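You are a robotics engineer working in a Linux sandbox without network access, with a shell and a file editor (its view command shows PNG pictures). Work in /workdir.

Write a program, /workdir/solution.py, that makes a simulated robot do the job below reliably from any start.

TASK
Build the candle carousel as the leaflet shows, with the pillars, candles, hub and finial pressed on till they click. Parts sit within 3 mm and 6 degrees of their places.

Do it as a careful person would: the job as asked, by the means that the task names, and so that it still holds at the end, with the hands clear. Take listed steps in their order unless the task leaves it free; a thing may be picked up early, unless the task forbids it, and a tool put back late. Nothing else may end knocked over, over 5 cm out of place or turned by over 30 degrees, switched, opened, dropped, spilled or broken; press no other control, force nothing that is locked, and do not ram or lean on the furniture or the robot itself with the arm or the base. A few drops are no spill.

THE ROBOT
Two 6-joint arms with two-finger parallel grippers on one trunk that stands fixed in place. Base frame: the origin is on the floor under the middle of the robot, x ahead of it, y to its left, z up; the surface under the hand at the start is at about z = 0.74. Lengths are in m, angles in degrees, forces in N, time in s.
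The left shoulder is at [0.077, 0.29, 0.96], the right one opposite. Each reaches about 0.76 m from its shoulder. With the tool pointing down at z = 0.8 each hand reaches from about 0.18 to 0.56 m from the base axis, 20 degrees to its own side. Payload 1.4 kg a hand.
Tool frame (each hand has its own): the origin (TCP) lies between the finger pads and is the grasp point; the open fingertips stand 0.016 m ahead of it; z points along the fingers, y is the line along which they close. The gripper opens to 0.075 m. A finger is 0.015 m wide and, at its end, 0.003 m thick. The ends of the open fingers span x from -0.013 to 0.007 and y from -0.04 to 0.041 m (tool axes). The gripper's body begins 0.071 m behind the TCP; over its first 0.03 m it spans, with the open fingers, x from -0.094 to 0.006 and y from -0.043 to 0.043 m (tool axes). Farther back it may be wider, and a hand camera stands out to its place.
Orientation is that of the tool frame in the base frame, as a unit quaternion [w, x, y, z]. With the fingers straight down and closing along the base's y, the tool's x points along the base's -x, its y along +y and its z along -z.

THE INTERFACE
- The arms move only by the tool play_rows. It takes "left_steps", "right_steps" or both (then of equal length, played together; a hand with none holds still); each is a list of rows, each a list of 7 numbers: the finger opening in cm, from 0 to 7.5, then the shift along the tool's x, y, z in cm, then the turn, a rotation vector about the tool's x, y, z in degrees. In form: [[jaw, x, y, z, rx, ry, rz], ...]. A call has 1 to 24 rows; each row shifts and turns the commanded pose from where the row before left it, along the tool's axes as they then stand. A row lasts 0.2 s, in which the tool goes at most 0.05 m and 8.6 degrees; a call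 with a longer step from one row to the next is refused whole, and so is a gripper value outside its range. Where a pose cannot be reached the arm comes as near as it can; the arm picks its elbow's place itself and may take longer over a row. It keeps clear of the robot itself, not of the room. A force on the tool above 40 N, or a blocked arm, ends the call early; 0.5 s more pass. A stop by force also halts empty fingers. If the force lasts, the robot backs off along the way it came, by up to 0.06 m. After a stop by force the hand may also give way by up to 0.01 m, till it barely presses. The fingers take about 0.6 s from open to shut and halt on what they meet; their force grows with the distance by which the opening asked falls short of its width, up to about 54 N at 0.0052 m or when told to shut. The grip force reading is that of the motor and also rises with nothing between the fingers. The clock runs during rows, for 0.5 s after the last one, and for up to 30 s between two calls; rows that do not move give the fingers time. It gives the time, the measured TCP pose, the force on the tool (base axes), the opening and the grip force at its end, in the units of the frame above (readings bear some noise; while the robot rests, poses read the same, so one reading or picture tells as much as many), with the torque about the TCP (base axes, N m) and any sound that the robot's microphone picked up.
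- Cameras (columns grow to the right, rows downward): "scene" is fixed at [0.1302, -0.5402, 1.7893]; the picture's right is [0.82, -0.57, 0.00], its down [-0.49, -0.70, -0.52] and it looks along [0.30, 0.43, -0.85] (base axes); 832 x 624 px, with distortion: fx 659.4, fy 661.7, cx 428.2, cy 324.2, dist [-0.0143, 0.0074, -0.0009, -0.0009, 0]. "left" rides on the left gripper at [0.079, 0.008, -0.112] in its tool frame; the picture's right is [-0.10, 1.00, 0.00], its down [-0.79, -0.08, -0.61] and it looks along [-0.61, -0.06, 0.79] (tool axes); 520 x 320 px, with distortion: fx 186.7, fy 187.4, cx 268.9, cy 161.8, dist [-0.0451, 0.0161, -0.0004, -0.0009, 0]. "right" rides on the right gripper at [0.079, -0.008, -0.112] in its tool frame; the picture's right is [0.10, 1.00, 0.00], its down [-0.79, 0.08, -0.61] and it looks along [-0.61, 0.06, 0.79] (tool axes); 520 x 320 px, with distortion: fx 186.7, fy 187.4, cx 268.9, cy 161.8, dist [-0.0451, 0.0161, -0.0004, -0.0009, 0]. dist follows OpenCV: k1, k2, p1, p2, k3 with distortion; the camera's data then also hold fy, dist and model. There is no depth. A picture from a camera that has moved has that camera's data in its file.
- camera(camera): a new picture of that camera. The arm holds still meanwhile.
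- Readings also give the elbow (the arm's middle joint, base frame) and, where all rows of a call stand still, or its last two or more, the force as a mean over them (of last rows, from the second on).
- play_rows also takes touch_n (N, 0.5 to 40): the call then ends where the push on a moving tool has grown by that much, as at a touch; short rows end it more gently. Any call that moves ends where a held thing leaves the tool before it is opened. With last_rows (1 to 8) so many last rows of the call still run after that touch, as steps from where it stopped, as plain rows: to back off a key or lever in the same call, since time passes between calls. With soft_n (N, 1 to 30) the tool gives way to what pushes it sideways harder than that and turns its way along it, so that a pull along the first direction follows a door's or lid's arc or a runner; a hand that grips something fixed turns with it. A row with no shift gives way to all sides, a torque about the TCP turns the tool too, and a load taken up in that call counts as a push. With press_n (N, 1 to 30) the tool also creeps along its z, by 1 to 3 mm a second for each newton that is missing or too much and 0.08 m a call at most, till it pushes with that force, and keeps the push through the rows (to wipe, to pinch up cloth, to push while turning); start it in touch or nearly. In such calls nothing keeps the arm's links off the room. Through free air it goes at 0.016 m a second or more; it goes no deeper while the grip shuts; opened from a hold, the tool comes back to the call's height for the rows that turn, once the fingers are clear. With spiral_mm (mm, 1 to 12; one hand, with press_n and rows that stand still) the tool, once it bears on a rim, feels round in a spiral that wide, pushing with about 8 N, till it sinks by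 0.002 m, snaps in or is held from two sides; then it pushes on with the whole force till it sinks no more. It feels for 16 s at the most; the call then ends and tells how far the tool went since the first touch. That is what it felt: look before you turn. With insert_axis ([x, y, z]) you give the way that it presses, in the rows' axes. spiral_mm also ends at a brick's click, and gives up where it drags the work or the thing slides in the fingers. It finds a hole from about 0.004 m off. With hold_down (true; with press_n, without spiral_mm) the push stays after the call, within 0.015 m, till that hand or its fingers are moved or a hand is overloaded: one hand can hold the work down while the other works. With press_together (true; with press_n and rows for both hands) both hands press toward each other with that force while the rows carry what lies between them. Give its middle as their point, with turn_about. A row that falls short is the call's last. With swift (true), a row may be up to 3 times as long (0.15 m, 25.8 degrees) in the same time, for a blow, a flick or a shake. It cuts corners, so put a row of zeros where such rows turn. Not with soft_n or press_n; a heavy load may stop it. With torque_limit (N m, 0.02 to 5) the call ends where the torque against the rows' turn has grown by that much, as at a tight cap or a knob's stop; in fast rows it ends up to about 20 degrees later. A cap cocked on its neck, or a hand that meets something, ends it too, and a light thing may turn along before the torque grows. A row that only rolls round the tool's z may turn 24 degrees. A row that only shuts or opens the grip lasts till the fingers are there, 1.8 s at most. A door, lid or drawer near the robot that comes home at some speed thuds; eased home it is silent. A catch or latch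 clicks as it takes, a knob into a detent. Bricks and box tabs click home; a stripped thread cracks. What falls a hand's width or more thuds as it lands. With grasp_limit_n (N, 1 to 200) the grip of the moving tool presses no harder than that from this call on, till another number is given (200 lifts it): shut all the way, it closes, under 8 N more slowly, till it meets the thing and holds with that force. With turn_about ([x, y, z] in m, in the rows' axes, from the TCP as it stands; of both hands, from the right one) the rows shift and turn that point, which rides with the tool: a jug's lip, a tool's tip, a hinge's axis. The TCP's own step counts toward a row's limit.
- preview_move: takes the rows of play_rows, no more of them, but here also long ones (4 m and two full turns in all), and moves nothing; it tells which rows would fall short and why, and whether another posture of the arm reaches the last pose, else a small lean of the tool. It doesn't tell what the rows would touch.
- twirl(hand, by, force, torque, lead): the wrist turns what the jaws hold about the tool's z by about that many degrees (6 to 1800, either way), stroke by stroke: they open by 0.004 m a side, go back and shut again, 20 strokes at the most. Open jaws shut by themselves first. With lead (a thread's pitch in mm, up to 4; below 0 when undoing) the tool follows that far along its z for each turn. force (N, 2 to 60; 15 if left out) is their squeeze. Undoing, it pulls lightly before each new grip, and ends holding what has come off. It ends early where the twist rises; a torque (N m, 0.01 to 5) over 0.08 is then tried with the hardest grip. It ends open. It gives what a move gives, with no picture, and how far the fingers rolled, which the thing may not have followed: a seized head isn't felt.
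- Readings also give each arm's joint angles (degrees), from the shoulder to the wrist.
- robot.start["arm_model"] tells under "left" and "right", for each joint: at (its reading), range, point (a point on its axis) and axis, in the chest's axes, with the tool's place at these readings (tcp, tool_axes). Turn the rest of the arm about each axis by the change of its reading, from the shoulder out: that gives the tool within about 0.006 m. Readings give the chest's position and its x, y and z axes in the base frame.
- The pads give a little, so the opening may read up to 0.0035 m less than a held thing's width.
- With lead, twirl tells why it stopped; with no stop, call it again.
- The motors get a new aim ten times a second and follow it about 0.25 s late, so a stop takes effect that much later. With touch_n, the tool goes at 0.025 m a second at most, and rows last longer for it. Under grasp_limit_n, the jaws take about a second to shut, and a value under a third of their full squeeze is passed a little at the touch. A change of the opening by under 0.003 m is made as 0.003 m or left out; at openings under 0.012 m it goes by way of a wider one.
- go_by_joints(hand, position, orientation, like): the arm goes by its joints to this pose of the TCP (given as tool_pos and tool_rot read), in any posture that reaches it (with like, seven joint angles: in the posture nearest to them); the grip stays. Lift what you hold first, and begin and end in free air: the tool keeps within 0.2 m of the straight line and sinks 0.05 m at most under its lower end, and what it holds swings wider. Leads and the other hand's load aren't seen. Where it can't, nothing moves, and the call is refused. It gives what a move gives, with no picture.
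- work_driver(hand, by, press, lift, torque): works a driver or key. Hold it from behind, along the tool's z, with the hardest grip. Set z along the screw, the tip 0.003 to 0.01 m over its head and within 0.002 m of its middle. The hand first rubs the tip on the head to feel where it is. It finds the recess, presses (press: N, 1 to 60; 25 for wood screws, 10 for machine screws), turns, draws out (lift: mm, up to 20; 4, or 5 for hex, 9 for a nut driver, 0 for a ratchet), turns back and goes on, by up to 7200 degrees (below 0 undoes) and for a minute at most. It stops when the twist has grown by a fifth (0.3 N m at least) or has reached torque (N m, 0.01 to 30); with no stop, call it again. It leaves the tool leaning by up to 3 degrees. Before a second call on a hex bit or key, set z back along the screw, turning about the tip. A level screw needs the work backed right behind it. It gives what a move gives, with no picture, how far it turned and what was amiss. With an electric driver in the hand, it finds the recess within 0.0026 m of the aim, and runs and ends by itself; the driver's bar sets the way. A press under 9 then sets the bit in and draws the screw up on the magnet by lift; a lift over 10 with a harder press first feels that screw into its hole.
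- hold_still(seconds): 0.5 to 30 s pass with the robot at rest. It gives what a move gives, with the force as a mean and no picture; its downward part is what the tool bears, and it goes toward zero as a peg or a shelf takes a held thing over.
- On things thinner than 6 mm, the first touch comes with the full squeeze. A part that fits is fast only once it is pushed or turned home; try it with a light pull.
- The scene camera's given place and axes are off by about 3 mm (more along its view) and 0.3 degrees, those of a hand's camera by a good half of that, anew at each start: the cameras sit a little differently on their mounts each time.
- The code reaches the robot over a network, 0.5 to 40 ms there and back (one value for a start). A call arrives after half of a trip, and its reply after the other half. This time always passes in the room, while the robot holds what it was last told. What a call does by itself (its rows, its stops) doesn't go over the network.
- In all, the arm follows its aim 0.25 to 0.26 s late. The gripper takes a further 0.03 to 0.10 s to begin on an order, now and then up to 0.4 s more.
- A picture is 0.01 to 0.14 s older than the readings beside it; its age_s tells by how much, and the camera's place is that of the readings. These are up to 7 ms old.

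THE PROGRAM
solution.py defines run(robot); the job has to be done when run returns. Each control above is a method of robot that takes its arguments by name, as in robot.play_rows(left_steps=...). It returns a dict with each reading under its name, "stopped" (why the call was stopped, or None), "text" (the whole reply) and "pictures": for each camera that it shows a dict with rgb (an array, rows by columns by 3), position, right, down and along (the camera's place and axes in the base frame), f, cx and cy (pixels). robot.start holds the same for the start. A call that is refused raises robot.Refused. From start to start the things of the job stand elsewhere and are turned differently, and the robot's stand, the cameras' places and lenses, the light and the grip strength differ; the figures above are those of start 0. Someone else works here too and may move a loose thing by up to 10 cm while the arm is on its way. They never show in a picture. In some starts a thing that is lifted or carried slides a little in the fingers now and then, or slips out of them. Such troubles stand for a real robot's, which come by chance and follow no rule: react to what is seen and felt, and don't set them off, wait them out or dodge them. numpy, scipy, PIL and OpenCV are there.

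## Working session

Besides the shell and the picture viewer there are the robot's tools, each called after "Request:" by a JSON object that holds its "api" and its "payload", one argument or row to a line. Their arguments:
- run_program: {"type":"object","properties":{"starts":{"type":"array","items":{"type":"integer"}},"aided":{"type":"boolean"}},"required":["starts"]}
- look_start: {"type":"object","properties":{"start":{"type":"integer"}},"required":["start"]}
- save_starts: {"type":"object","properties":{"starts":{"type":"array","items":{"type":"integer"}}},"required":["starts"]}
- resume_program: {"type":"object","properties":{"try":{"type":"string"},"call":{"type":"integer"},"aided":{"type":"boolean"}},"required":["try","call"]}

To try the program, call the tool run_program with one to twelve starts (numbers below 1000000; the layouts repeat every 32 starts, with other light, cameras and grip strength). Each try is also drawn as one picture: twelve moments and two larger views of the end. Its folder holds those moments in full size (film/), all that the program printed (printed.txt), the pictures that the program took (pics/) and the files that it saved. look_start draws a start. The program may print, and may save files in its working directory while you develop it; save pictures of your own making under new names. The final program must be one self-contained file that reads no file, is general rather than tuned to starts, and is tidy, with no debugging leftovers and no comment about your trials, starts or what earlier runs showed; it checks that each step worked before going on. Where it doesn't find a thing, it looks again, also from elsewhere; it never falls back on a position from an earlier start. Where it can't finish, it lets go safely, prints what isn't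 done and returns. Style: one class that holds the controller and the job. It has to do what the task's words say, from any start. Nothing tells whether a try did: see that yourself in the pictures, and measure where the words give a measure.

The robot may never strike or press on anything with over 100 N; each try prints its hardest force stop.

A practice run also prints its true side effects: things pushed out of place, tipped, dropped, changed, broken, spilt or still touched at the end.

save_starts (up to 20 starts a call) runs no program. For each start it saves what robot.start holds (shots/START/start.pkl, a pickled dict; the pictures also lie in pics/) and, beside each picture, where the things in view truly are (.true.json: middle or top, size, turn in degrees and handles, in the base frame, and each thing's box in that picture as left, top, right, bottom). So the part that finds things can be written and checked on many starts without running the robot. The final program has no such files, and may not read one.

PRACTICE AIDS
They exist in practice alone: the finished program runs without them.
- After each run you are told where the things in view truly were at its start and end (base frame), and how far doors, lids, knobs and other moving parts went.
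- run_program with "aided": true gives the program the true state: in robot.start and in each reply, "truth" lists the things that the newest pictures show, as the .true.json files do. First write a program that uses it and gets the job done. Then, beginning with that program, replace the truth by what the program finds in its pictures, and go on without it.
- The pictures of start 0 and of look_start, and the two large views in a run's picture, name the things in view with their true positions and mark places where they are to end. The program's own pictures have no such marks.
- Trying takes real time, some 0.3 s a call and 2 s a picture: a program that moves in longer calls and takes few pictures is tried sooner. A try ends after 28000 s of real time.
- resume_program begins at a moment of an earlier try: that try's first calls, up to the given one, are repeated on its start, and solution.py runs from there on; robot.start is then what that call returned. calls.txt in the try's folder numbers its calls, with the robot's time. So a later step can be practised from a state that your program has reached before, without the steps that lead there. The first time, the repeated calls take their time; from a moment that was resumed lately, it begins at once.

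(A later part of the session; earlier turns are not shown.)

```bash
cd /workdir; cat dev.py; cat solution.py; ls; wc -l src/*.py job.py
```

```text
"""development helpers: logging subclass, overlays"""
import sys,os,time,pickle; sys.path.insert(0,'/workdir')
from job import *
np.set_printoptions(precision=1,suppress=True,linewidth=190)
def draw(view,things,scale=2,crop=None,only=None,col=(0,255,255)):
    im=cv2.resize(np.clip(view.image[...,::-1],0,255).astype(np.uint8),None,fx=scale,fy=scale,interpolation=cv2.INTER_CUBIC)
    eye=view.T[:3,3]; solids=[(t.shape,t.T) for t in things]
    for t,(sh,T) in zip(things,solids):
        if only is not None and t not in only: continue
        p,_=outline_points(sh,apply(inv(T),eye)); p=apply(T,p)
        uv=project(view,p); ok=in_picture(view,uv)
        if not ok.any(): continue
        p=p[ok];uv=uv[ok]
        dep=cast(solids,eye,unit(p-eye))[0]
        for u in uv[dep>np.linalg.norm(p-eye,axis=1)-1e-3]:
            x,y=np.round((u+0.5)*scale-0.5).astype(int); im[y:y+1+(scale>4),x:x+1+(scale>4)]=col
    if crop is not None:
        x,y,w=crop; pad=int(w*scale)+2
        im=cv2.copyMakeBorder(im,pad,pad,pad,pad,0); x0=int((np.clip(x,0,view.image.shape[1])-w/2)*scale)+pad;y0=int((np.clip(y,0,view.image.shape[0])-w/2)*scale)+pad
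        im=im[y0:y0+int(w*scale),x0:x0+int(w*scale)]
    return im
def tile(ims,cols,out='/workdir/v/m.png'):
    h=max(i.shape[0] for i in ims);w=max(i.shape[1] for i in ims);rows=(len(ims)+cols-1)//cols
    M=np.zeros((rows*h,cols*w,3),np.uint8)
    for k,i in enumerate(ims): M[k//cols*h:k//cols*h+i.shape[0],k%cols*w:k%cols*w+i.shape[1]]=i
    cv2.imwrite(out,M)
def extra(r):
    std=('t:','left_','right_','chest','left joints','right joints')
    return ' | '.join(l for l in r['text'].split('\n') if l and not l.startswith(std) and (not l.startswith('stops so') or r['stopped']))
def mm(d): return np.r_[d[:3]/MM,d[3:]/DEG]
class Counted:
    def __init__(s,r): s.r=r; s.calls=0; s.start=r.start; s.Refused=r.Refused; s.spent=0
    def __getattr__(s,n):
        f=getattr(s.r,n)
        def g(*a,**k):
            s.calls+=1; t=time.time()
            try:
                s.last=f(*a,**k); return s.last
            finally: s.spent+=time.time()-t
        return g
class _P(pickle.Pickler):
    def persistent_id(s,o):
        if isinstance(o,Shape):
            for k,v in _shapes().items():
                if v is o: return k
class _U(pickle.Unpickler):
    def persistent_load(s,k): return _shapes()[k]
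def _shapes(): return {**SHAPES,'f0':FINGER_SHAPES[0],'f1':FINGER_SHAPES[1],'palm':PALM_SHAPE}
class Halt(Exception): pass
MAXTROUBLE,MAXREAL,STOPAT=36,3600,('turntable',)
class Dev(Carousel):
    def checkpoint(s,name):
        d={k:v for k,v in s.__dict__.items() if k not in('robot','f','last','survey','tried')}; d['tried']=[]; d['calls']=s.robot.calls
        _P(open(f'{name}.ck','wb')).dump(d); s.p('CHECKPOINT',name,'call',s.robot.calls,'real %.0f robot %.0f'%(time.time()-s.t0,s.robot.spent))
    @classmethod
    def restore(c,robot,path):
        s=c.__new__(c); s.__dict__.update(_U(open(path,'rb')).load()); s.robot=Counted(robot); s.robot.calls=s.calls; s.troubles=0; s.__dict__.setdefault('setbacks',0)
        if 'pressings' not in s.__dict__:
            s.pressings={t:(.1 if t.kind=='pillar' else 1.5) for t in s.kit if t.seat}
            for k,(h,ps,dp,f) in SEATS.items():
                for p,at in zip(s.seats[k],ps): p.at,p.depth,p.force=at,dp,f; p.__dict__.pop('clicks',None)
        s.__dict__.setdefault('snaps',s.__dict__.get('clicks',0)); s.__dict__.setdefault('pops',0); s.__dict__.setdefault('served',set()); s.__dict__.setdefault('patience',15)
        for a in s.arms: a.force=np.zeros(3)
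        s.__dict__.setdefault('casts',dict.fromkeys(('scene','left','right'),np.array([115.,130,106])))
        for k,v in dict(surveyed=True,inspected=False,time=0,restless=set(),homes=set(),attempt=pose(),failures=[]).items(): s.__dict__.setdefault(k,v)
        for k,(h,ps,dp,f) in SEATS.items():
            for p,at in zip(s.seats[k],ps): p.at,p.depth,p.force=at,dp,f
        s.f=open('log.txt','w'); s.t0=time.time(); os.makedirs('looks',exist_ok=True)
        seen=set()
        def walk(o):
            if id(o) in seen: return
            seen.add(id(o))
            if isinstance(o,Frame) and len(o.rows): o.error=s.state[o.rows[0]:o.rows[-1]+1]
            if isinstance(o,(list,tuple,set)): [walk(x) for x in o]
            elif isinstance(o,dict): [walk(x) for x in list(o.values())+list(o)]
            elif hasattr(o,'__dataclass_fields__') and not isinstance(o,Shape): [walk(x) for x in vars(o).values()]
        walk([v for k,v in s.__dict__.items() if k not in('robot','f')])
        if int(os.path.basename(os.path.dirname(path))[:3])<27:
            for a in s.arms:
                for j in ((0,5) if a.name=='left' else (4,)):
                    k=a.hand.rows[j]; s.state[k]*=-1; s.covariance[k]*=-1; s.covariance[:,k]*=-1
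                a.hand.basis=error_basis(a,a.joints)
        return s
    verbose=True
    def __init__(s,robot):
        s.f=open('log.txt','w'); s.n=0; s.t0=time.time(); s.t=0; os.makedirs('looks',exist_ok=True)
        super().__init__(Counted(robot))
    def note(s,*a):
        if a[0]=='STEP':
            s.f.write('\n'); s.checkpoint('c%d'%s.robot.calls); s.tried=[]
        s.p('  ',*a)
        s.troubles=getattr(s,'troubles',0)+(a[0] in('TROUBLE','REPRESS'))
        if s.troubles>MAXTROUBLE or time.time()-s.t0>MAXREAL or a[0]=='STEP' and a[1] in STOPAT or os.path.exists('/workdir/STOP'): raise Halt(a)
    def p(s,*a): print(f'[{s.t:.0f}]',*a,file=s.f,flush=True)
    def play(s,arm,targets,**o):
        try: ok=super().play(arm,targets,**o); r=s.robot.last
        except Trouble:
            r=s.robot.last; s.p('HELD UP',r['stopped'],extra(r),arm.hand.T[:3,3]/MM,r[arm.name+'_ft_force']); raise
        s.t=r['t']; s.last=r
        pickle.dump((arm.name,arm.foot,arm.command,arm.hand.anchor,arm.hand.T,r[arm.name+'_ft_force'],r[arm.name+'_ft_torque'],r['t'],bool(o)),open('plays.pkl','ab'))
        if s.verbose or extra(r): s.p(' play',arm.name[0],len(targets),o or '','at',arm.hand.T[:3,3]/MM,'w',round(arm.opening/MM,1),extra(r)[:200])
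        return ok
    def picture(s,arm=None):
        v=super().picture(arm); s.n+=1; v.cache['n']=s.n; return v
    def snap(s,v,tag=''):
        th=s.things+s.robot_parts
        pickle.dump(dict(image=np.clip(v.image,0,255).astype(np.uint8),K=v.K,dist=v.dist,T=v.T,tag=tag,things=[(t.kind,t.T) for t in th],hands=[a.hand.T for a in s.arms]),open(f'looks/{v.cache["n"]:03d}.pkl','wb'))
    def align(s,v):
        arm=next((a for a in s.arms if a.camera is v.camera),None); before=arm.hand.T if arm else s.scene.T; t=time.time()
        super().align(v); f=v.cache['found']
        s.p('LOOK',v.cache['n'],arm.name if arm else 'scene','moved',mm(gap(before,arm.hand.T if arm else s.scene.T)),'%.2fs'%(time.time()-t),' '.join('%s %.2f/%d'%(o.thing.kind[:4],*agreement([o])) for o in f if len(o.points)>15 and (agreement([o])[0]<.55 or arm and o.thing is arm.load)))
        s.snap(v); return v
def load_look(path):
    d=pickle.load(open(path,'rb')); v=View(d['image'].astype(np.float32),d['K'],d['dist'],Frame(d['T'])); th=[];k=0
    for kind,T in d['things']:
        sh=FINGER_SHAPES[k%2] if kind=='finger' else PALM_SHAPE if kind=='palm' else SHAPES[kind]; k+=kind=='finger'
        th.append(Frame(T,None,kind,sh))
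    return v,th,d
import sys; sys.path.insert(0,'/workdir')
import os
os.environ['OMP_NUM_THREADS']=os.environ['OPENBLAS_NUM_THREADS']='1'
from dev import *
import traceback
RESUME={}
def run(robot):
    ck=RESUME.get(int(os.getcwd().split('start')[-1]))
    if ck: s=Dev.restore(robot,'/workdir/runs/'+ck); s.patience=40
    else: s=Dev(robot)
    s.verbose=False; import job; job.print=lambda *a: None if a[0]=='Setback:' else print(*a)
    try: s.run()
    except Halt as h: print('HALT',h)
    except Exception: s.p(traceback.format_exc()); print(traceback.format_exc()[-300:])
    print('real %.0fs robot %.0fs clicks %d'%(time.time()-s.t0,s.t,s.snaps-s.pops))
RESUME
__pycache__
build.py
calib0.pkl
calib1.pkl
collect.py
colours.py
data
dev.py
devshapes.py
ed.py
exp.py
exp_drag.py
exp_pinch.py
exp_press.py
exp_trunk.py
exp_walk.py
explib.py
job.py
kin.py
lg.sh
mkworld.py
mock.py
mont.py
moves.py
old
params.json
pics
play.pkl
pops.py
probe.pkl
probe2.pkl
prof.py
rect.py
runs
shapefit.py
shots
show.py
slide_cases
sol_dev.py
solution.py
src
src_v46
src_v49
src_v50
src_v52
src_v53
start0
t3.py
t4.py
t5.py
t6.py
t7.py
t8.py
t9.py
t_a.py
t_at.py
t_b.py
t_ck.py
t_cov.py
t_det.py
t_dn.py
t_drag.py
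t_dz.py
t_far.py
t_fr.py
t_goal.py
t_h.py
t_k.py
t_mock.py
t_pf.py
t_pick.py
t_pick2.py
t_pl.py
t_plan.py
t_press.py
t_rep.py
t_risk.py
t_rod.py
t_rp.py
t_rt.py
t_slide.py
t_tab.py
t_tq.py
t_trunk.py
t_view.py
t_walk.py
t_walk2.py
t_walk3.py
t_walk4.py
t_walk5.py
t_why.py
topview.py
trunk.pkl
v
world0.pkl
    97 src/a2_kinematics.py
   114 src/a_geometry.py
    53 src/b2_parts.py
   158 src/b_shapes.py
   121 src/c_camera.py
   188 src/d2_detect.py
   148 src/d_fit.py
   168 src/e2_grips.py
   146 src/e_body.py
   344 src/f_control.py
   246 src/g_find.py
   237 src/h_plan.py
   525 src/i_job.py
  2557 job.py
  5102 total
```

```bash
cd /workdir; cat src/i_job.py
```

```text
    # ------------------------------------------------------------ handling

    def engage(self, arm, jaw):
        """Get the other arm out of the way and choose this one's opening."""
        self.park(self.other(arm))
        arm.jaw = jaw

    def close_in(self, move, jaw):
        """Bring the open jaws close to a part and look at it, following it if it has moved."""
        arm, part = move.arm, move.part
        self.engage(arm, jaw)
        for _ in range(2):
            expected = part.T
            self.travel(arm, backed(expected @ move.hold))
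            view = self.look(arm)
            self.review(view, part if part.kind in self.fallen else None)
            self.note("confirm", part.kind, "%.2f/%d" % agreement(view.cache["found"], part), part in self.things, gap(expected, part.T)[:3] / MM, gap(expected, part.T)[3:] / DEG)
            if part not in self.things or np.isinf(self.rate(arm, part.T @ move.hold, jaw, self.solids(part), ease=1)):
                raise Trouble(f"the {part.kind} lies otherwise than expected")
            if alike(part.kind, expected, part.T):
                break

    def lose(self, part):
        """Forget where a part is, so that it is looked for anew, lying in any way."""
        self.assume(part, part.T, None, FIRM)
        self.things = [thing for thing in self.things if thing is not part]
        self.fallen.add(part.kind)
        part.seat = None

    def grasp(self, move):
        """Take hold of a part, if it lies as the move expects."""
        arm, part = move.arm, move.part
        self.attempt = part.T @ move.hold
        self.close_in(move, move.grip.opening or JAWS[part.kind])
        self.glide(arm, part.T @ move.hold, 0.008)
        view = self.look(arm)
        self.note("near", "%.2f/%d" % agreement(view.cache["found"], part))
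        self.settle(arm, part.T @ move.hold, 1 * MM, 1.2 * MM)
        if np.linalg.norm(gap(arm.hand.T, part.T @ move.hold)[:3]) > 4 * MM:
            self.note("kept", gap(arm.hand.T, part.T @ move.hold)[:3] / MM, arm.force)
            self.glide(arm, backed(arm.hand.T))
            raise Trouble(f"something keeps the jaws from the {part.kind}")
        self.shut(move)

    def shut(self, move):
        """Shut the jaws on a part. Where they come askew: gently at first, and hard once it is off its support."""
        arm, part, grip, jaw = move.arm, move.part, move.grip, move.arm.jaw
        point = apply(move.hold @ inv(grip.hold), grip.point)
        held = inv(arm.hand.T) @ part.T @ grip.hold @ inv((grip.becomes or grip).hold)
        if grip.becomes or grip.askew:
            self.set_jaw(arm, 0, grasp_limit_n=GENTLE)
            self.note("gentle", round(arm.opening / MM, 1))
            self.play(arm, [raised(arm.command, 8 * MM)], firm=True)
        self.set_jaw(arm, 0, grasp_limit_n=200)
        self.note("shut", round(arm.opening / MM, 1), round((grip.width or 0) / MM, 1), gap(part.T @ move.hold, arm.hand.T)[:3] / MM)
        if arm.opening < EMPTY or grip.width and abs(arm.opening + PAD_GIVE - grip.width) > (3.5 + 1.5 * grip.askew) * MM:
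            self.let_go(arm, jaw)
            if not part.seat:
                self.lose(part)
            raise Trouble(f"the jaws missed the {part.kind}")
        axis = long_axis(part.kind, held)
        R = swing(unit(Y - axis * axis[1]), Y) @ held[:3, :3]
        if part.kind == "vane" and arm.opening < SQUARE:
            face = R[:, np.abs(R[1]).argmax()]
            R = swing(face * np.sign(face[1]), Y) @ R
        doubt = IN_HAND * (1 + grip.askew) + (part.kind == "yoke") * np.r_[0, 0, 0, 3 * DEG * np.abs(R[:, 2])]
        doubt += spread(1, 6) * (grip.width is None)
        self.assume(part, arm.hand.T @ pose(apply(held, point) * (1, 0, 1) - R @ point, R), arm.hand, doubt, point)
        arm.load = part

    def let_go(self, arm, jaw):
        arm.load = None
        self.set_jaw(arm, jaw)
        self.glide(arm, backed(arm.hand.T))

    def check_load(self, arm, view):
        """Find what the hand holds anew if a picture shows that it has slid. Tells whether it has stayed put."""
        part, before, doubt = arm.load, arm.load.local, self.doubt(arm.load)
        self.check_built(self.align(view))
        self.note("load", "%.2f/%d" % agreement(view.cache["found"], part))
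        if not shows(view, part, 0.5):
            slides = self.rng.normal(size=(4000, 6)) * np.maximum(SLIDE, 2 * doubt) * self.rng.uniform(0.2, 1, (4000, 1))
            hits, best = math.prod(agreement(view.cache["found"], part)), None
            self.things.remove(part)
            canvas = make_canvas(view, self.things + self.robot_parts, self.table)
            self.probe.kind, self.probe.shape = part.kind, part.shape
            sightings = [self.sight(canvas, part.T @ spin(turn * DEG), arm.hand, 0)
                         for turn in ((0, -8, 8, -16, 16) if part.kind == "yoke" else (0,))]
            sightings.append(self.best_sighting(canvas, arm.hand.T @ nudged(pose(), slides) @ before, arm.hand, 0))
            self.things.append(part)
            self.note("SLID?", "%.0f" % hits, *["%.2f/%.0f" % (one.share, one.hits) for one in sightings])
            for sighting in sightings:
                if sighting.share > 0.4 and sighting.hits > (1.25 * hits + 4) * (1 if sighting.share > 0.6 else 1.6):
                    hits, best = sighting.hits, nearest_turn(sighting.T, part.T, SYMMETRY.get(part.kind))
            if best is not None:
                self.assume(part, best, arm.hand, IN_HAND, apply(inv(best), arm.hand.T[:3, 3]))
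                self.align(view)
                self.note("SLID", gap(before, part.local)[:3] / MM, gap(before, part.local)[3:] / DEG)
        change = gap(before, part.local)
        return np.linalg.norm(change[:3]) < 4 * MM and np.linalg.norm(change[3:]) < 5 * DEG

    def carrying(self, arm, T, near):
        """The tool's pose, close to `near`, that gives the load pose T or one that is as good."""
        return nearest_turn(T, near @ arm.load.local, KEYED.get(arm.load.kind)) @ inv(arm.load.local)

    def bear(self, arm, tool, force):
        """The command that presses the load down with this force while the tool is at that pose."""
        return straining(arm, tool, apply(tool, arm.load.local[:3, 3]), force)

    def descend(self, arm, tool, depth):
        """Lower the load in small steps to so far past the pose of its first touch. Returns how deep it got.

        Above the mouth the steps centre the load; below it they bear down a notch harder whenever it sticks.
        """
        tip, notch = apply(arm.load.local, TIPS.get(arm.load.kind, np.zeros(3))), 3.5 * MM / softness(arm, arm.joints)
        lag, centring, sinking, force, height = gap(arm.hand.anchor, arm.command)[:3], np.zeros(3), 0.0, 0.0, np.inf
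        most, trace = 1.3 if tool[2, 3] > TABLE_Z + YOKE_TOP + 30 * MM else 2.7, []
        for count in range(28):
            miss = apply(arm.hand.T, tip) - apply(tool, tip)
            sank, height, aside = height - miss[2], miss[2], miss * (1, 1, 0)
            stuck, astray = sank < 0.6 * MM, aside - within(aside, 1.2 * MM)
            trace.append("%.1f,%.1f,%.1f/%.1f" % (*(miss / MM), force))
            if height < -depth or stuck and (force > most or height < min(2 * MM - depth, -SUNK)):
                break
            if height > 3.5 * MM and count > 13:
                self.note("way", *trace)
                raise Trouble(f"something is in the way of the {arm.load.kind}")
            step = 3.5 * MM if 3 * MM - depth < height < -4 * MM or height > 9 * MM else 2 * MM
            if height > 2.5 * MM:
                waiting = np.linalg.norm(aside) > 1.2 * MM and height < 6 * MM and count < 10
                centring = within(centring - 0.7 * aside, 10 * MM)
                sinking = min(sinking + (stuck and not waiting) * 1.5 * MM, 9 * MM)
                step = 0 if waiting else step - min(np.linalg.norm(aside) / 2, 1 * MM)
            else:
                centring = within(centring - 0.6 * astray, 10 * MM)
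                force = force + notch if stuck else force / 2 if sank > 1.2 * MM else force
            goal = pose(lag + centring - sinking * Z) @ self.bear(arm, raised(tool, height - step), force)
            if not self.play(arm, line(arm.command, goal, 0.008)):
                raise Trouble(f"the {arm.name} arm falls short")
        self.note("down", len(trace), *[t for t in trace if float(t.split(",")[2].split("/")[0]) < 3.5])
        return -height

    def enter(self, arm, mouth, near, depth, dabs):
        """Bring the load to the pose at which it first touches, and dab about there till it sinks in."""
        expected, host = mouth.T, mouth.host
        for count, aim in enumerate(SEARCH[:dabs]):
            self.glide(arm, self.carrying(arm, raised(mouth.T, 13 * MM), near), 0.006)
            if count % 3 == 1:
                self.review(self.look())
            view = self.picture(arm)
            if count and host in self.rotor() and arm.load.kind in POKES:
                self.find_spin(view, self.first("turntable"), math.pi / len(SYMMETRY[host.kind]), 5)
            self.check_load(arm, view)
            if not self.stays(mouth, expected, 12 * MM):
                raise Trouble(f"the place for the {arm.load.kind} has moved")
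            tool = pose(aim) @ self.carrying(arm, mouth.T, near)
            if self.descend(arm, tool, depth) > SUNK:
                return
            self.pull(arm, raised(tool, 16 * MM))
            self.jostle(host)
            self.loosen(arm.load, IN_HAND / 2)
        raise Trouble(f"the {arm.load.kind} would not go in")

    def stays(self, place, T, tolerance):
        """Whether a place is still about there."""
        return (place.host is None or place.host in self.things) and np.linalg.norm(gap(place.T, T)[:3]) < tolerance

    def pull(self, arm, tool):
        """Raise the load to this pose of the tool against friction."""
        for force in (0.7, 1.5, 3):
            self.play(arm, line(arm.command, self.bear(arm, tool, -force), 0.015))
            if arm.hand.T[2, 3] > tool[2, 3] - 1.5 * MM:
                break

    def jostle(self, thing):
        """Allow for what a touch does to the thing and to those that bear it."""
        while thing is not None:
            self.loosen(thing, PLAY.get(thing.kind, FIRM) if thing.play is None else thing.play)
            thing = thing.parent

    def push_home(self, arm, place, near, forces):
        """Press the load straight down onto its seat with these forces. Tells whether it has clicked."""
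        offset = arm.load.T[:3, 3] - place.T[:3, 3]
        point = place.T[:3, 3] + within(offset * (1, 1, 0), 1 * MM) + offset * Z
        upright = self.carrying(arm, pose(point, place.T[:3, :3]), near)
        self.note("home", offset / MM, gap(upright, arm.hand.T)[3:] / DEG, "soft %.1f" % (softness(arm, arm.joints) / MM))
        clicked = self.press(arm, upright, point, forces)
        self.jostle(place.host)
        return clicked and place.clicks

    def press(self, arm, tool, point, forces):
        """Bear down at a point with one force after the other, till a click is heard. Tells whether it is."""
        snaps = self.snaps
        for force in np.minimum(forces, min(28, MOST_LEAD / softness(arm, arm.joints))):
            up, down = (np.linspace(1, force, min(most, round(force / step) + 2))[1:] for most, step in ((14, 1.5), (9, 2.5)))
            self.play(arm, list(straining(arm, tool, point, np.r_[up, force, force, down[-2::-1], 0.5 if force < 6 else -0.7])), firm=True)
            self.note("push", round(force, 1), gap(tool, arm.hand.T)[:3] / MM, self.snaps - snaps)
            if self.snaps > snaps:
                return True
        return False

    def pin(self, part, place):
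        """Take a part to stand on the axis of its place; its height stays to be measured."""
        seen = inv(place.T) @ part.T
        play = PLAY.get(part.kind, FIRM) if part.play is None else part.play
        self.assume(part, raised(nearest_turn(place.T, part.T, KEYED.get(part.kind)), seen[2, 3]), place.host,
                    np.maximum(play, spread(0, 0, 1.5, 2)), TIPS.get(part.kind, np.zeros(3)))

    def release(self, arm, place, clicked):
        """Let go of the load, and count it as built in if it has clicked or is seen to stand in a seat."""
        part, seating = arm.load, place in self.seats[arm.load.kind]
        if place.host is None:
            self.suppose(part, nearest_turn(place.T, part.T, KEYED.get(part.kind)))
            self.restless.add(part)
        else:
            self.pin(part, place)
        if place in self.seats["yoke"]:
            self.first("turntable").play = GUIDED
            self.pin(self.first("turntable"), self.seats["turntable"][0])
        self.let_go(arm, arm.opening + JAW_PLAY)
        view = self.picture(arm)
        if place.host is not None and place.height(part) > PROUD:
            self.note("high", round(place.height(part) / MM, 1))
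            self.pick(view, part, pose(np.outer(np.linspace(-place.height(part), 0, 5), Z)) @ part.anchor)
        if place in self.seats["turntable"] + self.seats["hub"]:
            self.find_spin(view, part, math.pi / len(SYMMETRY[part.kind]))
        self.align(view)
        self.note("RELEASED", part.kind, "%.2f/%d" % agreement(view.cache["found"], part), (inv(place.T) @ part.T)[:3, 3] / MM, "tilt %.1f" % (tilt_of(inv(place.T) @ part.T) / DEG))
        highest = place.depth - 3 * MM if self.pressings.get(part, 0) < 2 else 3 * MM
        part.seat = place if seating and (clicked or shows(view, part, 0.3) and place.height(part) < highest) else None
        if seating:
            self.served.add(place)
        if part.seat and part not in self.pressings:
            sure = clicked and place.height(part) < 1.6 * MM
            self.pressings[part], self.setbacks = TRUST[part.kind] if sure and place.clicks else 0, 0
        if not part.seat and not shows(view, part, 0.3):
            self.lose(part)
        self.review(view)

    def deliver(self, arm, wish=None):
        """Put the load at the place wished for, or else wherever it can be gripped anew."""
        for _ in range(4):
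            place, near = self.destination(arm, wish)
            if wish and place.host is not wish.host:
                self.failures.append(self.attempt)
            self.attempt = near
            mouths = [Place(place.host, raised(place.at, place.depth))]
            if place in self.seats["yoke"]:
                rod = self.first("turntable")
                mouths.insert(0, Place(rod, inv(rod.T) @ pose(apply(rod.T, ROD_TOP), place.T[:3, :3])))
            expected = mouths[0].T
            self.travel(arm, self.carrying(arm, raised(expected, 25 * MM), near))
            self.loosen(arm.load, IN_HAND)
            steady = self.check_load(arm, self.picture(arm))
            self.review(self.look())
            if steady and self.stays(mouths[0], expected, 8 * MM):
                break
        clicked = False
        if place.host is None:
            self.glide(arm, self.carrying(arm, raised(place.T, 4 * MM), near), 0.006)
            self.play(arm, line(arm.command, self.bear(arm, self.carrying(arm, place.T, near), 1), 0.003))
        else:
            for mouth in mouths:
                self.enter(arm, mouth, near, place.depth - 2.7 * MM, 12 if place in self.seats[arm.load.kind] else 6)
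            clicked = self.push_home(arm, place, near, place.forces)
        self.release(arm, place, clicked)

    def lift(self, arm, sure):
        """Raise the load off the table. Unless the jaws' gap has made sure what it is, a picture has to."""
        part, start = arm.load, arm.hand.T
        self.glide(arm, raised(start, HOVER if sure else HOVER / 2), 0.008)
        view = self.picture(arm)
        self.check_load(arm, view)
        if not sure and not shows(view, part, 0.35):
            self.glide(arm, raised(start, -6 * MM), 0.005)
            self.let_go(arm, arm.opening + JAW_PLAY)
            self.lose(part)
            raise Trouble(f"the jaws do not seem to hold the {part.kind}")

    def draw_out(self, arm, holder):
        """Rock the load up out of its hole, and see that it has not wedged there and taken the holder along."""
        part, start, beat = arm.load, arm.hand.T, np.arange(1, 25)
        upright = pose(part.T[:3, 3], swing(part.T[:3, 2], Z) @ part.T[:3, :3])
        for rock in (1.2 * DEG, 2.5 * DEG, 4 * DEG):
            rocking = rock * np.c_[np.cos(beat), np.sin(beat)] * np.minimum(np.minimum(beat, 24 - beat) / 3, 1)[:, None]
            tools = nudged(upright, np.c_[np.outer(beat * 0.8 * MM, Z), rocking, 0 * beat]) @ inv(part.local)
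            self.play(arm, [self.bear(arm, tool, -1) for tool in tools])
            self.pull(arm, raised(tools[-1], 12 * MM))
            self.jostle(holder)
            view = self.look(arm)
            share, count = agreement(view.cache["found"], *self.riders(holder))
            self.note("DRAWN", holder.kind, "%.2f/%d" % (share, count), gap(start, arm.hand.T)[:3] / MM, gap(tools[-1], arm.hand.T)[3:] / DEG)
            if share > 0.4 or count < 25:
                return
            self.glide(arm, start, 0.005)
        self.suppose(part, part.T, holder)
        self.let_go(arm, JAWS[part.kind])
        raise Trouble(f"the {part.kind} sticks in the {holder.kind}")

    def carry(self, move):
        """Take a part to the place that a move names."""
        self.note("MOVE", move.part.kind, move.arm.name, "cost %.1f" % move.cost, "from", move.part.T[:3, 3] / MM, "to", move.place.host.kind if move.place.host else "table", move.place.T[:3, 3] / MM, "grip", move.grip.point / MM, move.grip.hold[:3, 2].round(2), "askew" * move.grip.askew, "turns" * bool(move.grip.becomes), move.grip.opening or "", move.grip.hold[:3, 1].round(2))
        arm, holder = move.arm, move.part.parent
        self.pressings.pop(move.part, None)
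        self.grasp(move)
        arm.wish = move.place
        if holder is None:
            self.lift(arm, move.grip.width is not None)
        else:
            self.draw_out(arm, holder)
            self.glide(arm, raised(arm.hand.T, HOVER / 2), 0.008)
        self.deliver(arm, move.place)

    def catch(self, vane, rate):
        """Set wide jaws astride a creeping vane's way, take it and lay it down anew. Tells whether they get there."""
        seen, start = self.time, vane.anchor
        vane.anchor = crept(start, 11 * rate)
        move = min(self.pinches(vane, moving=True), default=Move())
        arm, goal = move.arm, vane.T @ move.hold if move.arm else None
        vane.anchor = start
        self.note("CATCH", vane.T[:3, 3] / MM, "rate %.1f cost %.1f" % (rate / DEG, move.cost), arm and (arm.name, move.hold[:3, 2].round(2), move.hold[:3, 1].round(2)))
        if arm is None:
            return False
        self.attempt, arm.jaw = goal, WIDE
        if not self.surveyed:
            self.look(arm)
        self.travel(arm, raised(backed(goal, 30 * MM), 20 * MM))
        vane.anchor, seen = crept(start, rate * (self.time - seen)), self.time
        expected = vane.T
        self.review(self.look(arm))
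        vane = move.part = next((thing for thing in self.loose() if thing.kind == "vane" and tilt_of(inv(expected) @ thing.T) < 20 * DEG
                                 and np.linalg.norm(gap(expected, thing.T) * (1, 1, 1, 0, 0, 0.1)) < 70 * MM), None)
        if vane is None:
            raise Trouble("the creeping vane is not where it was heading")
        self.pause(0.5)
        self.note("caught up", gap(expected, vane.T)[:3] / MM, vane.T[:3, 3] / MM, "lead %.1f" % (self.time - seen + 2.5))
        vane.anchor = crept(vane.anchor, rate * (self.time - seen + 2.5))
        if np.isinf(self.rate(arm, vane.T @ move.hold, WIDE, self.solids(vane), ease=1.5)):
            raise Trouble("the vane has crept out of the jaws' way")
        self.glide(arm, raised(vane.T @ move.hold, -1.5 * MM), 0.01)
        self.settle(arm, raised(vane.T @ move.hold, -1.5 * MM), 5 * MM, 2 * MM)
        self.shut(move)
        self.lift(arm, False)
        self.park(self.other(arm))
        self.review(self.look())
        self.deliver(arm, self.plan_pinch(vane, self.solids(vane), [move]).place)
        return True

    def calm(self):
        """Catch the creeping vane that strays most; before the survey, only one that strays. Tells whether one is."""
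        rates = self.creeping()
        straying = {vane: self.straying(vane.T, 100 * rate) for vane, rate in rates.items()}
        return any(self.catch(vane, rates[vane]) for vane in sorted(rates, key=straying.get, reverse=True)
                   if self.surveyed or straying[vane])

    def turn_rotor(self, kind, turn):
        """Push one of the rotor's trees or vanes along with a fingertip."""
        move, rotor = self.plan_poke(kind, turn), self.first("turntable")
        self.note("POKE", kind, round(turn / DEG), "cost %.1f" % move.cost)
        if move.arm is None:
            raise Trouble("the rotor cannot be turned")
        arm, (lead, touch) = move.arm, np.copysign(POKES[kind][2:], turn)
        offset, self.attempt = move.hold[:3, 3] - self.poke_point(move.part, -lead), move.hold
        self.engage(arm, 0)
        self.travel(arm, raised(move.hold, HOVER))
        self.look(arm)
        angles = np.r_[np.linspace(-lead, turn - touch, math.ceil(abs(turn + lead) / (5 * DEG))), turn - 0.8 * lead]
        tools = pose(offset + [self.poke_point(move.part, angle) for angle in angles], move.hold[:3, :3])
        self.glide(arm, tools[0], 0.008)
        self.settle(arm, tools[0], 2 * MM, 2 * MM)
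        self.play(arm, list(reading_for(arm, tools)))
        self.glide(arm, raised(arm.hand.T, HOVER))
        rotor.anchor = rotor.anchor @ spin(turn)
        view = self.picture(arm)
        self.find_spin(view, rotor, 21 * DEG)
        self.align(view)

    # ------------------------------------------------------------ the job

    def built(self):
        return [thing for thing in self.things if thing.seat]

    def unclicked(self):
        """How many more of the built-in parts have to be heard to click."""
        return sum(part.seat.clicks for part in self.built()) - self.snaps + self.pops

    def amiss(self):
        """The built-in part that is likeliest not to be home, if one is heard or seen not to be."""
        if self.unclicked() > 0:
            parts = [part for part in self.built() if part.seat.clicks]
        else:
            self.pressings.update({part: TRUST[part.kind] for part in self.built() if part.seat.clicks})
            parts = [part for part in self.built()
                     if not part.seat.clicks and part.seat.height(part) > PROUD and self.pressings.get(part, 0) < 2]
        return min(parts, key=lambda part: self.pressings.get(part, 0)) if parts and self.patience else None

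    def press_again(self, part):
        """Press once more on a built-in part."""
        self.note("REPRESS", part.kind, part.T[:3, 3] / MM, self.snaps, self.pops, self.unclicked(), round(part.seat.height(part) / MM, 1))
        self.pressings[part], self.patience = self.pressings.get(part, 0) + 1, self.patience - 1
        if part.kind == "pillar" and self.first("yoke").seat:
            return self.press_through_yoke(part)
        seat, start = part.seat, self.station(part, replace(part.seat, at=part.local))
        move = self.cheapest(part, start, [start], [0])
        if move.arm:
            self.grasp(move)
            self.push_home(move.arm, seat, move.arm.hand.T, seat.forces[1:] if seat.clicks else [seat.force + 2])
            self.release(move.arm, seat, seat.clicks)

    def press_through_yoke(self, pillar):
        """Press a pillar home with a fingertip on the yoke's arm above it."""
        base = self.first("base")
        point = apply(base.T, pillar.seat.at[:3, 3] * (0.92, 0.92, 0) + YOKE_TOP * Z)
        move = Move()
        for turn in sorted(wrap(ALL_ROUND), key=abs) if len(self.vacant("vane")) < 6 else [0]:
            pokes = 1.5 * math.ceil(abs(turn) / POKE - 0.01)
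            if move.cost > pokes + 2.5:
                option = self.stroke([(point + 4 * MM * Z, self.solids(turn=turn))], 3 * MM)
                move = min(move, replace(option, cost=option.cost + pokes, turn=turn))
        self.note("THROUGH", "%.1f" % move.cost, round(move.turn / DEG), move.arm and (move.arm.name, move.hold[:3, 2].round(2), move.hold[:3, 1].round(2)))
        if move.cost == np.inf:
            raise Trouble("no finger gets at the yoke")
        if move.turn:
            self.pressings[pillar] -= 0.7
            return self.turn_rotor("vane", np.clip(move.turn, -POKE, POKE))
        self.attempt = move.hold
        self.engage(move.arm, 0)
        self.travel(move.arm, backed(move.hold))
        self.look(move.arm)
        move.hold[:3, 3] += apply(base.T, pillar.seat.at[:3, 3] * (0.92, 0.92, 0) + YOKE_TOP * Z) - point
        self.glide(move.arm, raised(move.hold, 1 * MM), 0.008)
        self.settle(move.arm, move.hold, 1.5 * MM, 2 * MM)
        self.press(move.arm, raised(move.arm.hand.T, -3 * MM), point, pillar.seat.force + np.array([2, 7]))
        self.glide(move.arm, backed(raised(move.hold, 4 * MM)), 0.008)
        self.jostle(self.first("yoke"))

    def advance(self, kind):
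        """Do the next thing toward seating a part of this kind."""
        parts = [thing for thing in self.loose() if thing.kind == kind]
        if self.first("base") not in self.things:
            return self.search("base", 10)
        if not parts:
            return self.search(kind, 10)
        parts = [part for part in parts if part not in self.restless]
        if not parts:
            return self.pause(5)
        move = kind in ("turntable", "pillar", "yoke") and self.clearing(kind == "yoke") or self.choose(parts)
        if move.part is None:
            part = parts[self.rng.integers(len(parts))]
            move = self.plan_pinch(part, self.solids(part))
        if move.part is None:
            self.lose(part)
            self.search(kind, 1)
            raise Trouble(f"the hands cannot get at the {kind}")
        if move.turn:
            self.turn_rotor(POKED[kind], np.clip(move.turn, -POKE, POKE))
        else:
            self.carry(move)

    def inspect(self):
        """Look the carousel over from both sides."""
        middle = apply(self.first("base").T, 0.14 * Z)
        for part in self.built():
            self.loosen(part, spread(0, 0, 0.7, 0))
        for arm in self.arms:
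            self.engage(arm, WIDE)
            self.travel(arm, self.vantage(arm, middle, 0.3, 0.88, unit((middle - arm.foot) * (1, 1, 0))))
            self.review(self.look(arm))
        self.note("INSPECT", *["%s %.1f" % (part.kind[:3], part.seat.height(part) / MM) for part in self.built()])

    def empty_hands(self):
        """Set down whatever a setback has left in a hand."""
        for arm in self.arms:
            if arm.load and arm.opening < EMPTY:
                self.lose(arm.load)
                arm.load = None
            elif arm.load and arm.load.seat:
                self.release(arm, arm.load.seat, True)
            elif arm.load:
                wish, arm.wish = arm.wish, None
                self.glide(arm, raised(arm.hand.T, HOVER), 0.008, firm=True)
                self.check_load(arm, self.picture(arm))
                self.deliver(arm, wish)

    def step(self):
        """Look anew and do what is due. Tells whether a last look has found all in place."""
        self.empty_hands()
        self.pause(0.5)
        self.review(self.look() if self.surveyed else self.measure_table(self.look()))
        if self.calm():
            return False
        part, kind = self.amiss(), next((kind for kind in SEATS if self.vacant(kind)), None)
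        done, self.inspected = self.inspected and not (part or kind), not (part or kind)
        if not self.surveyed:
            self.survey()
        elif part:
            self.press_again(part)
        elif kind:
            self.advance(kind)
        elif not done:
            self.inspect()
        return done

    def build(self):
        """Take one step after the other, till the job is done or there are too many setbacks in a row."""
        for _ in range(200):
            self.note("STEP", next((kind for kind in SEATS if self.vacant(kind)), None) if self.surveyed else "survey")
            try:
                if self.setbacks > 10 or self.step():
                    return
            except Trouble as trouble:
                self.note("TROUBLE", trouble)
                self.setbacks += 1
                self.failures.append(self.attempt)
                print("Setback:", trouble)

    def run(self):
        for step in (self.build, self.empty_hands, self.empty_hands, *(functools.partial(self.park, arm) for arm in self.arms)):
            try:
                step()
            except Trouble as trouble:
                print("Setback:", trouble)
        left = [f"{len(self.vacant(kind))} x {kind} not built in" for kind in SEATS if self.vacant(kind)]
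        left += [f"{self.unclicked()} not heard to click"] * (self.unclicked() > 0)
        print("Not done: " + ", ".join(left) if left else "All parts are built in.")
```

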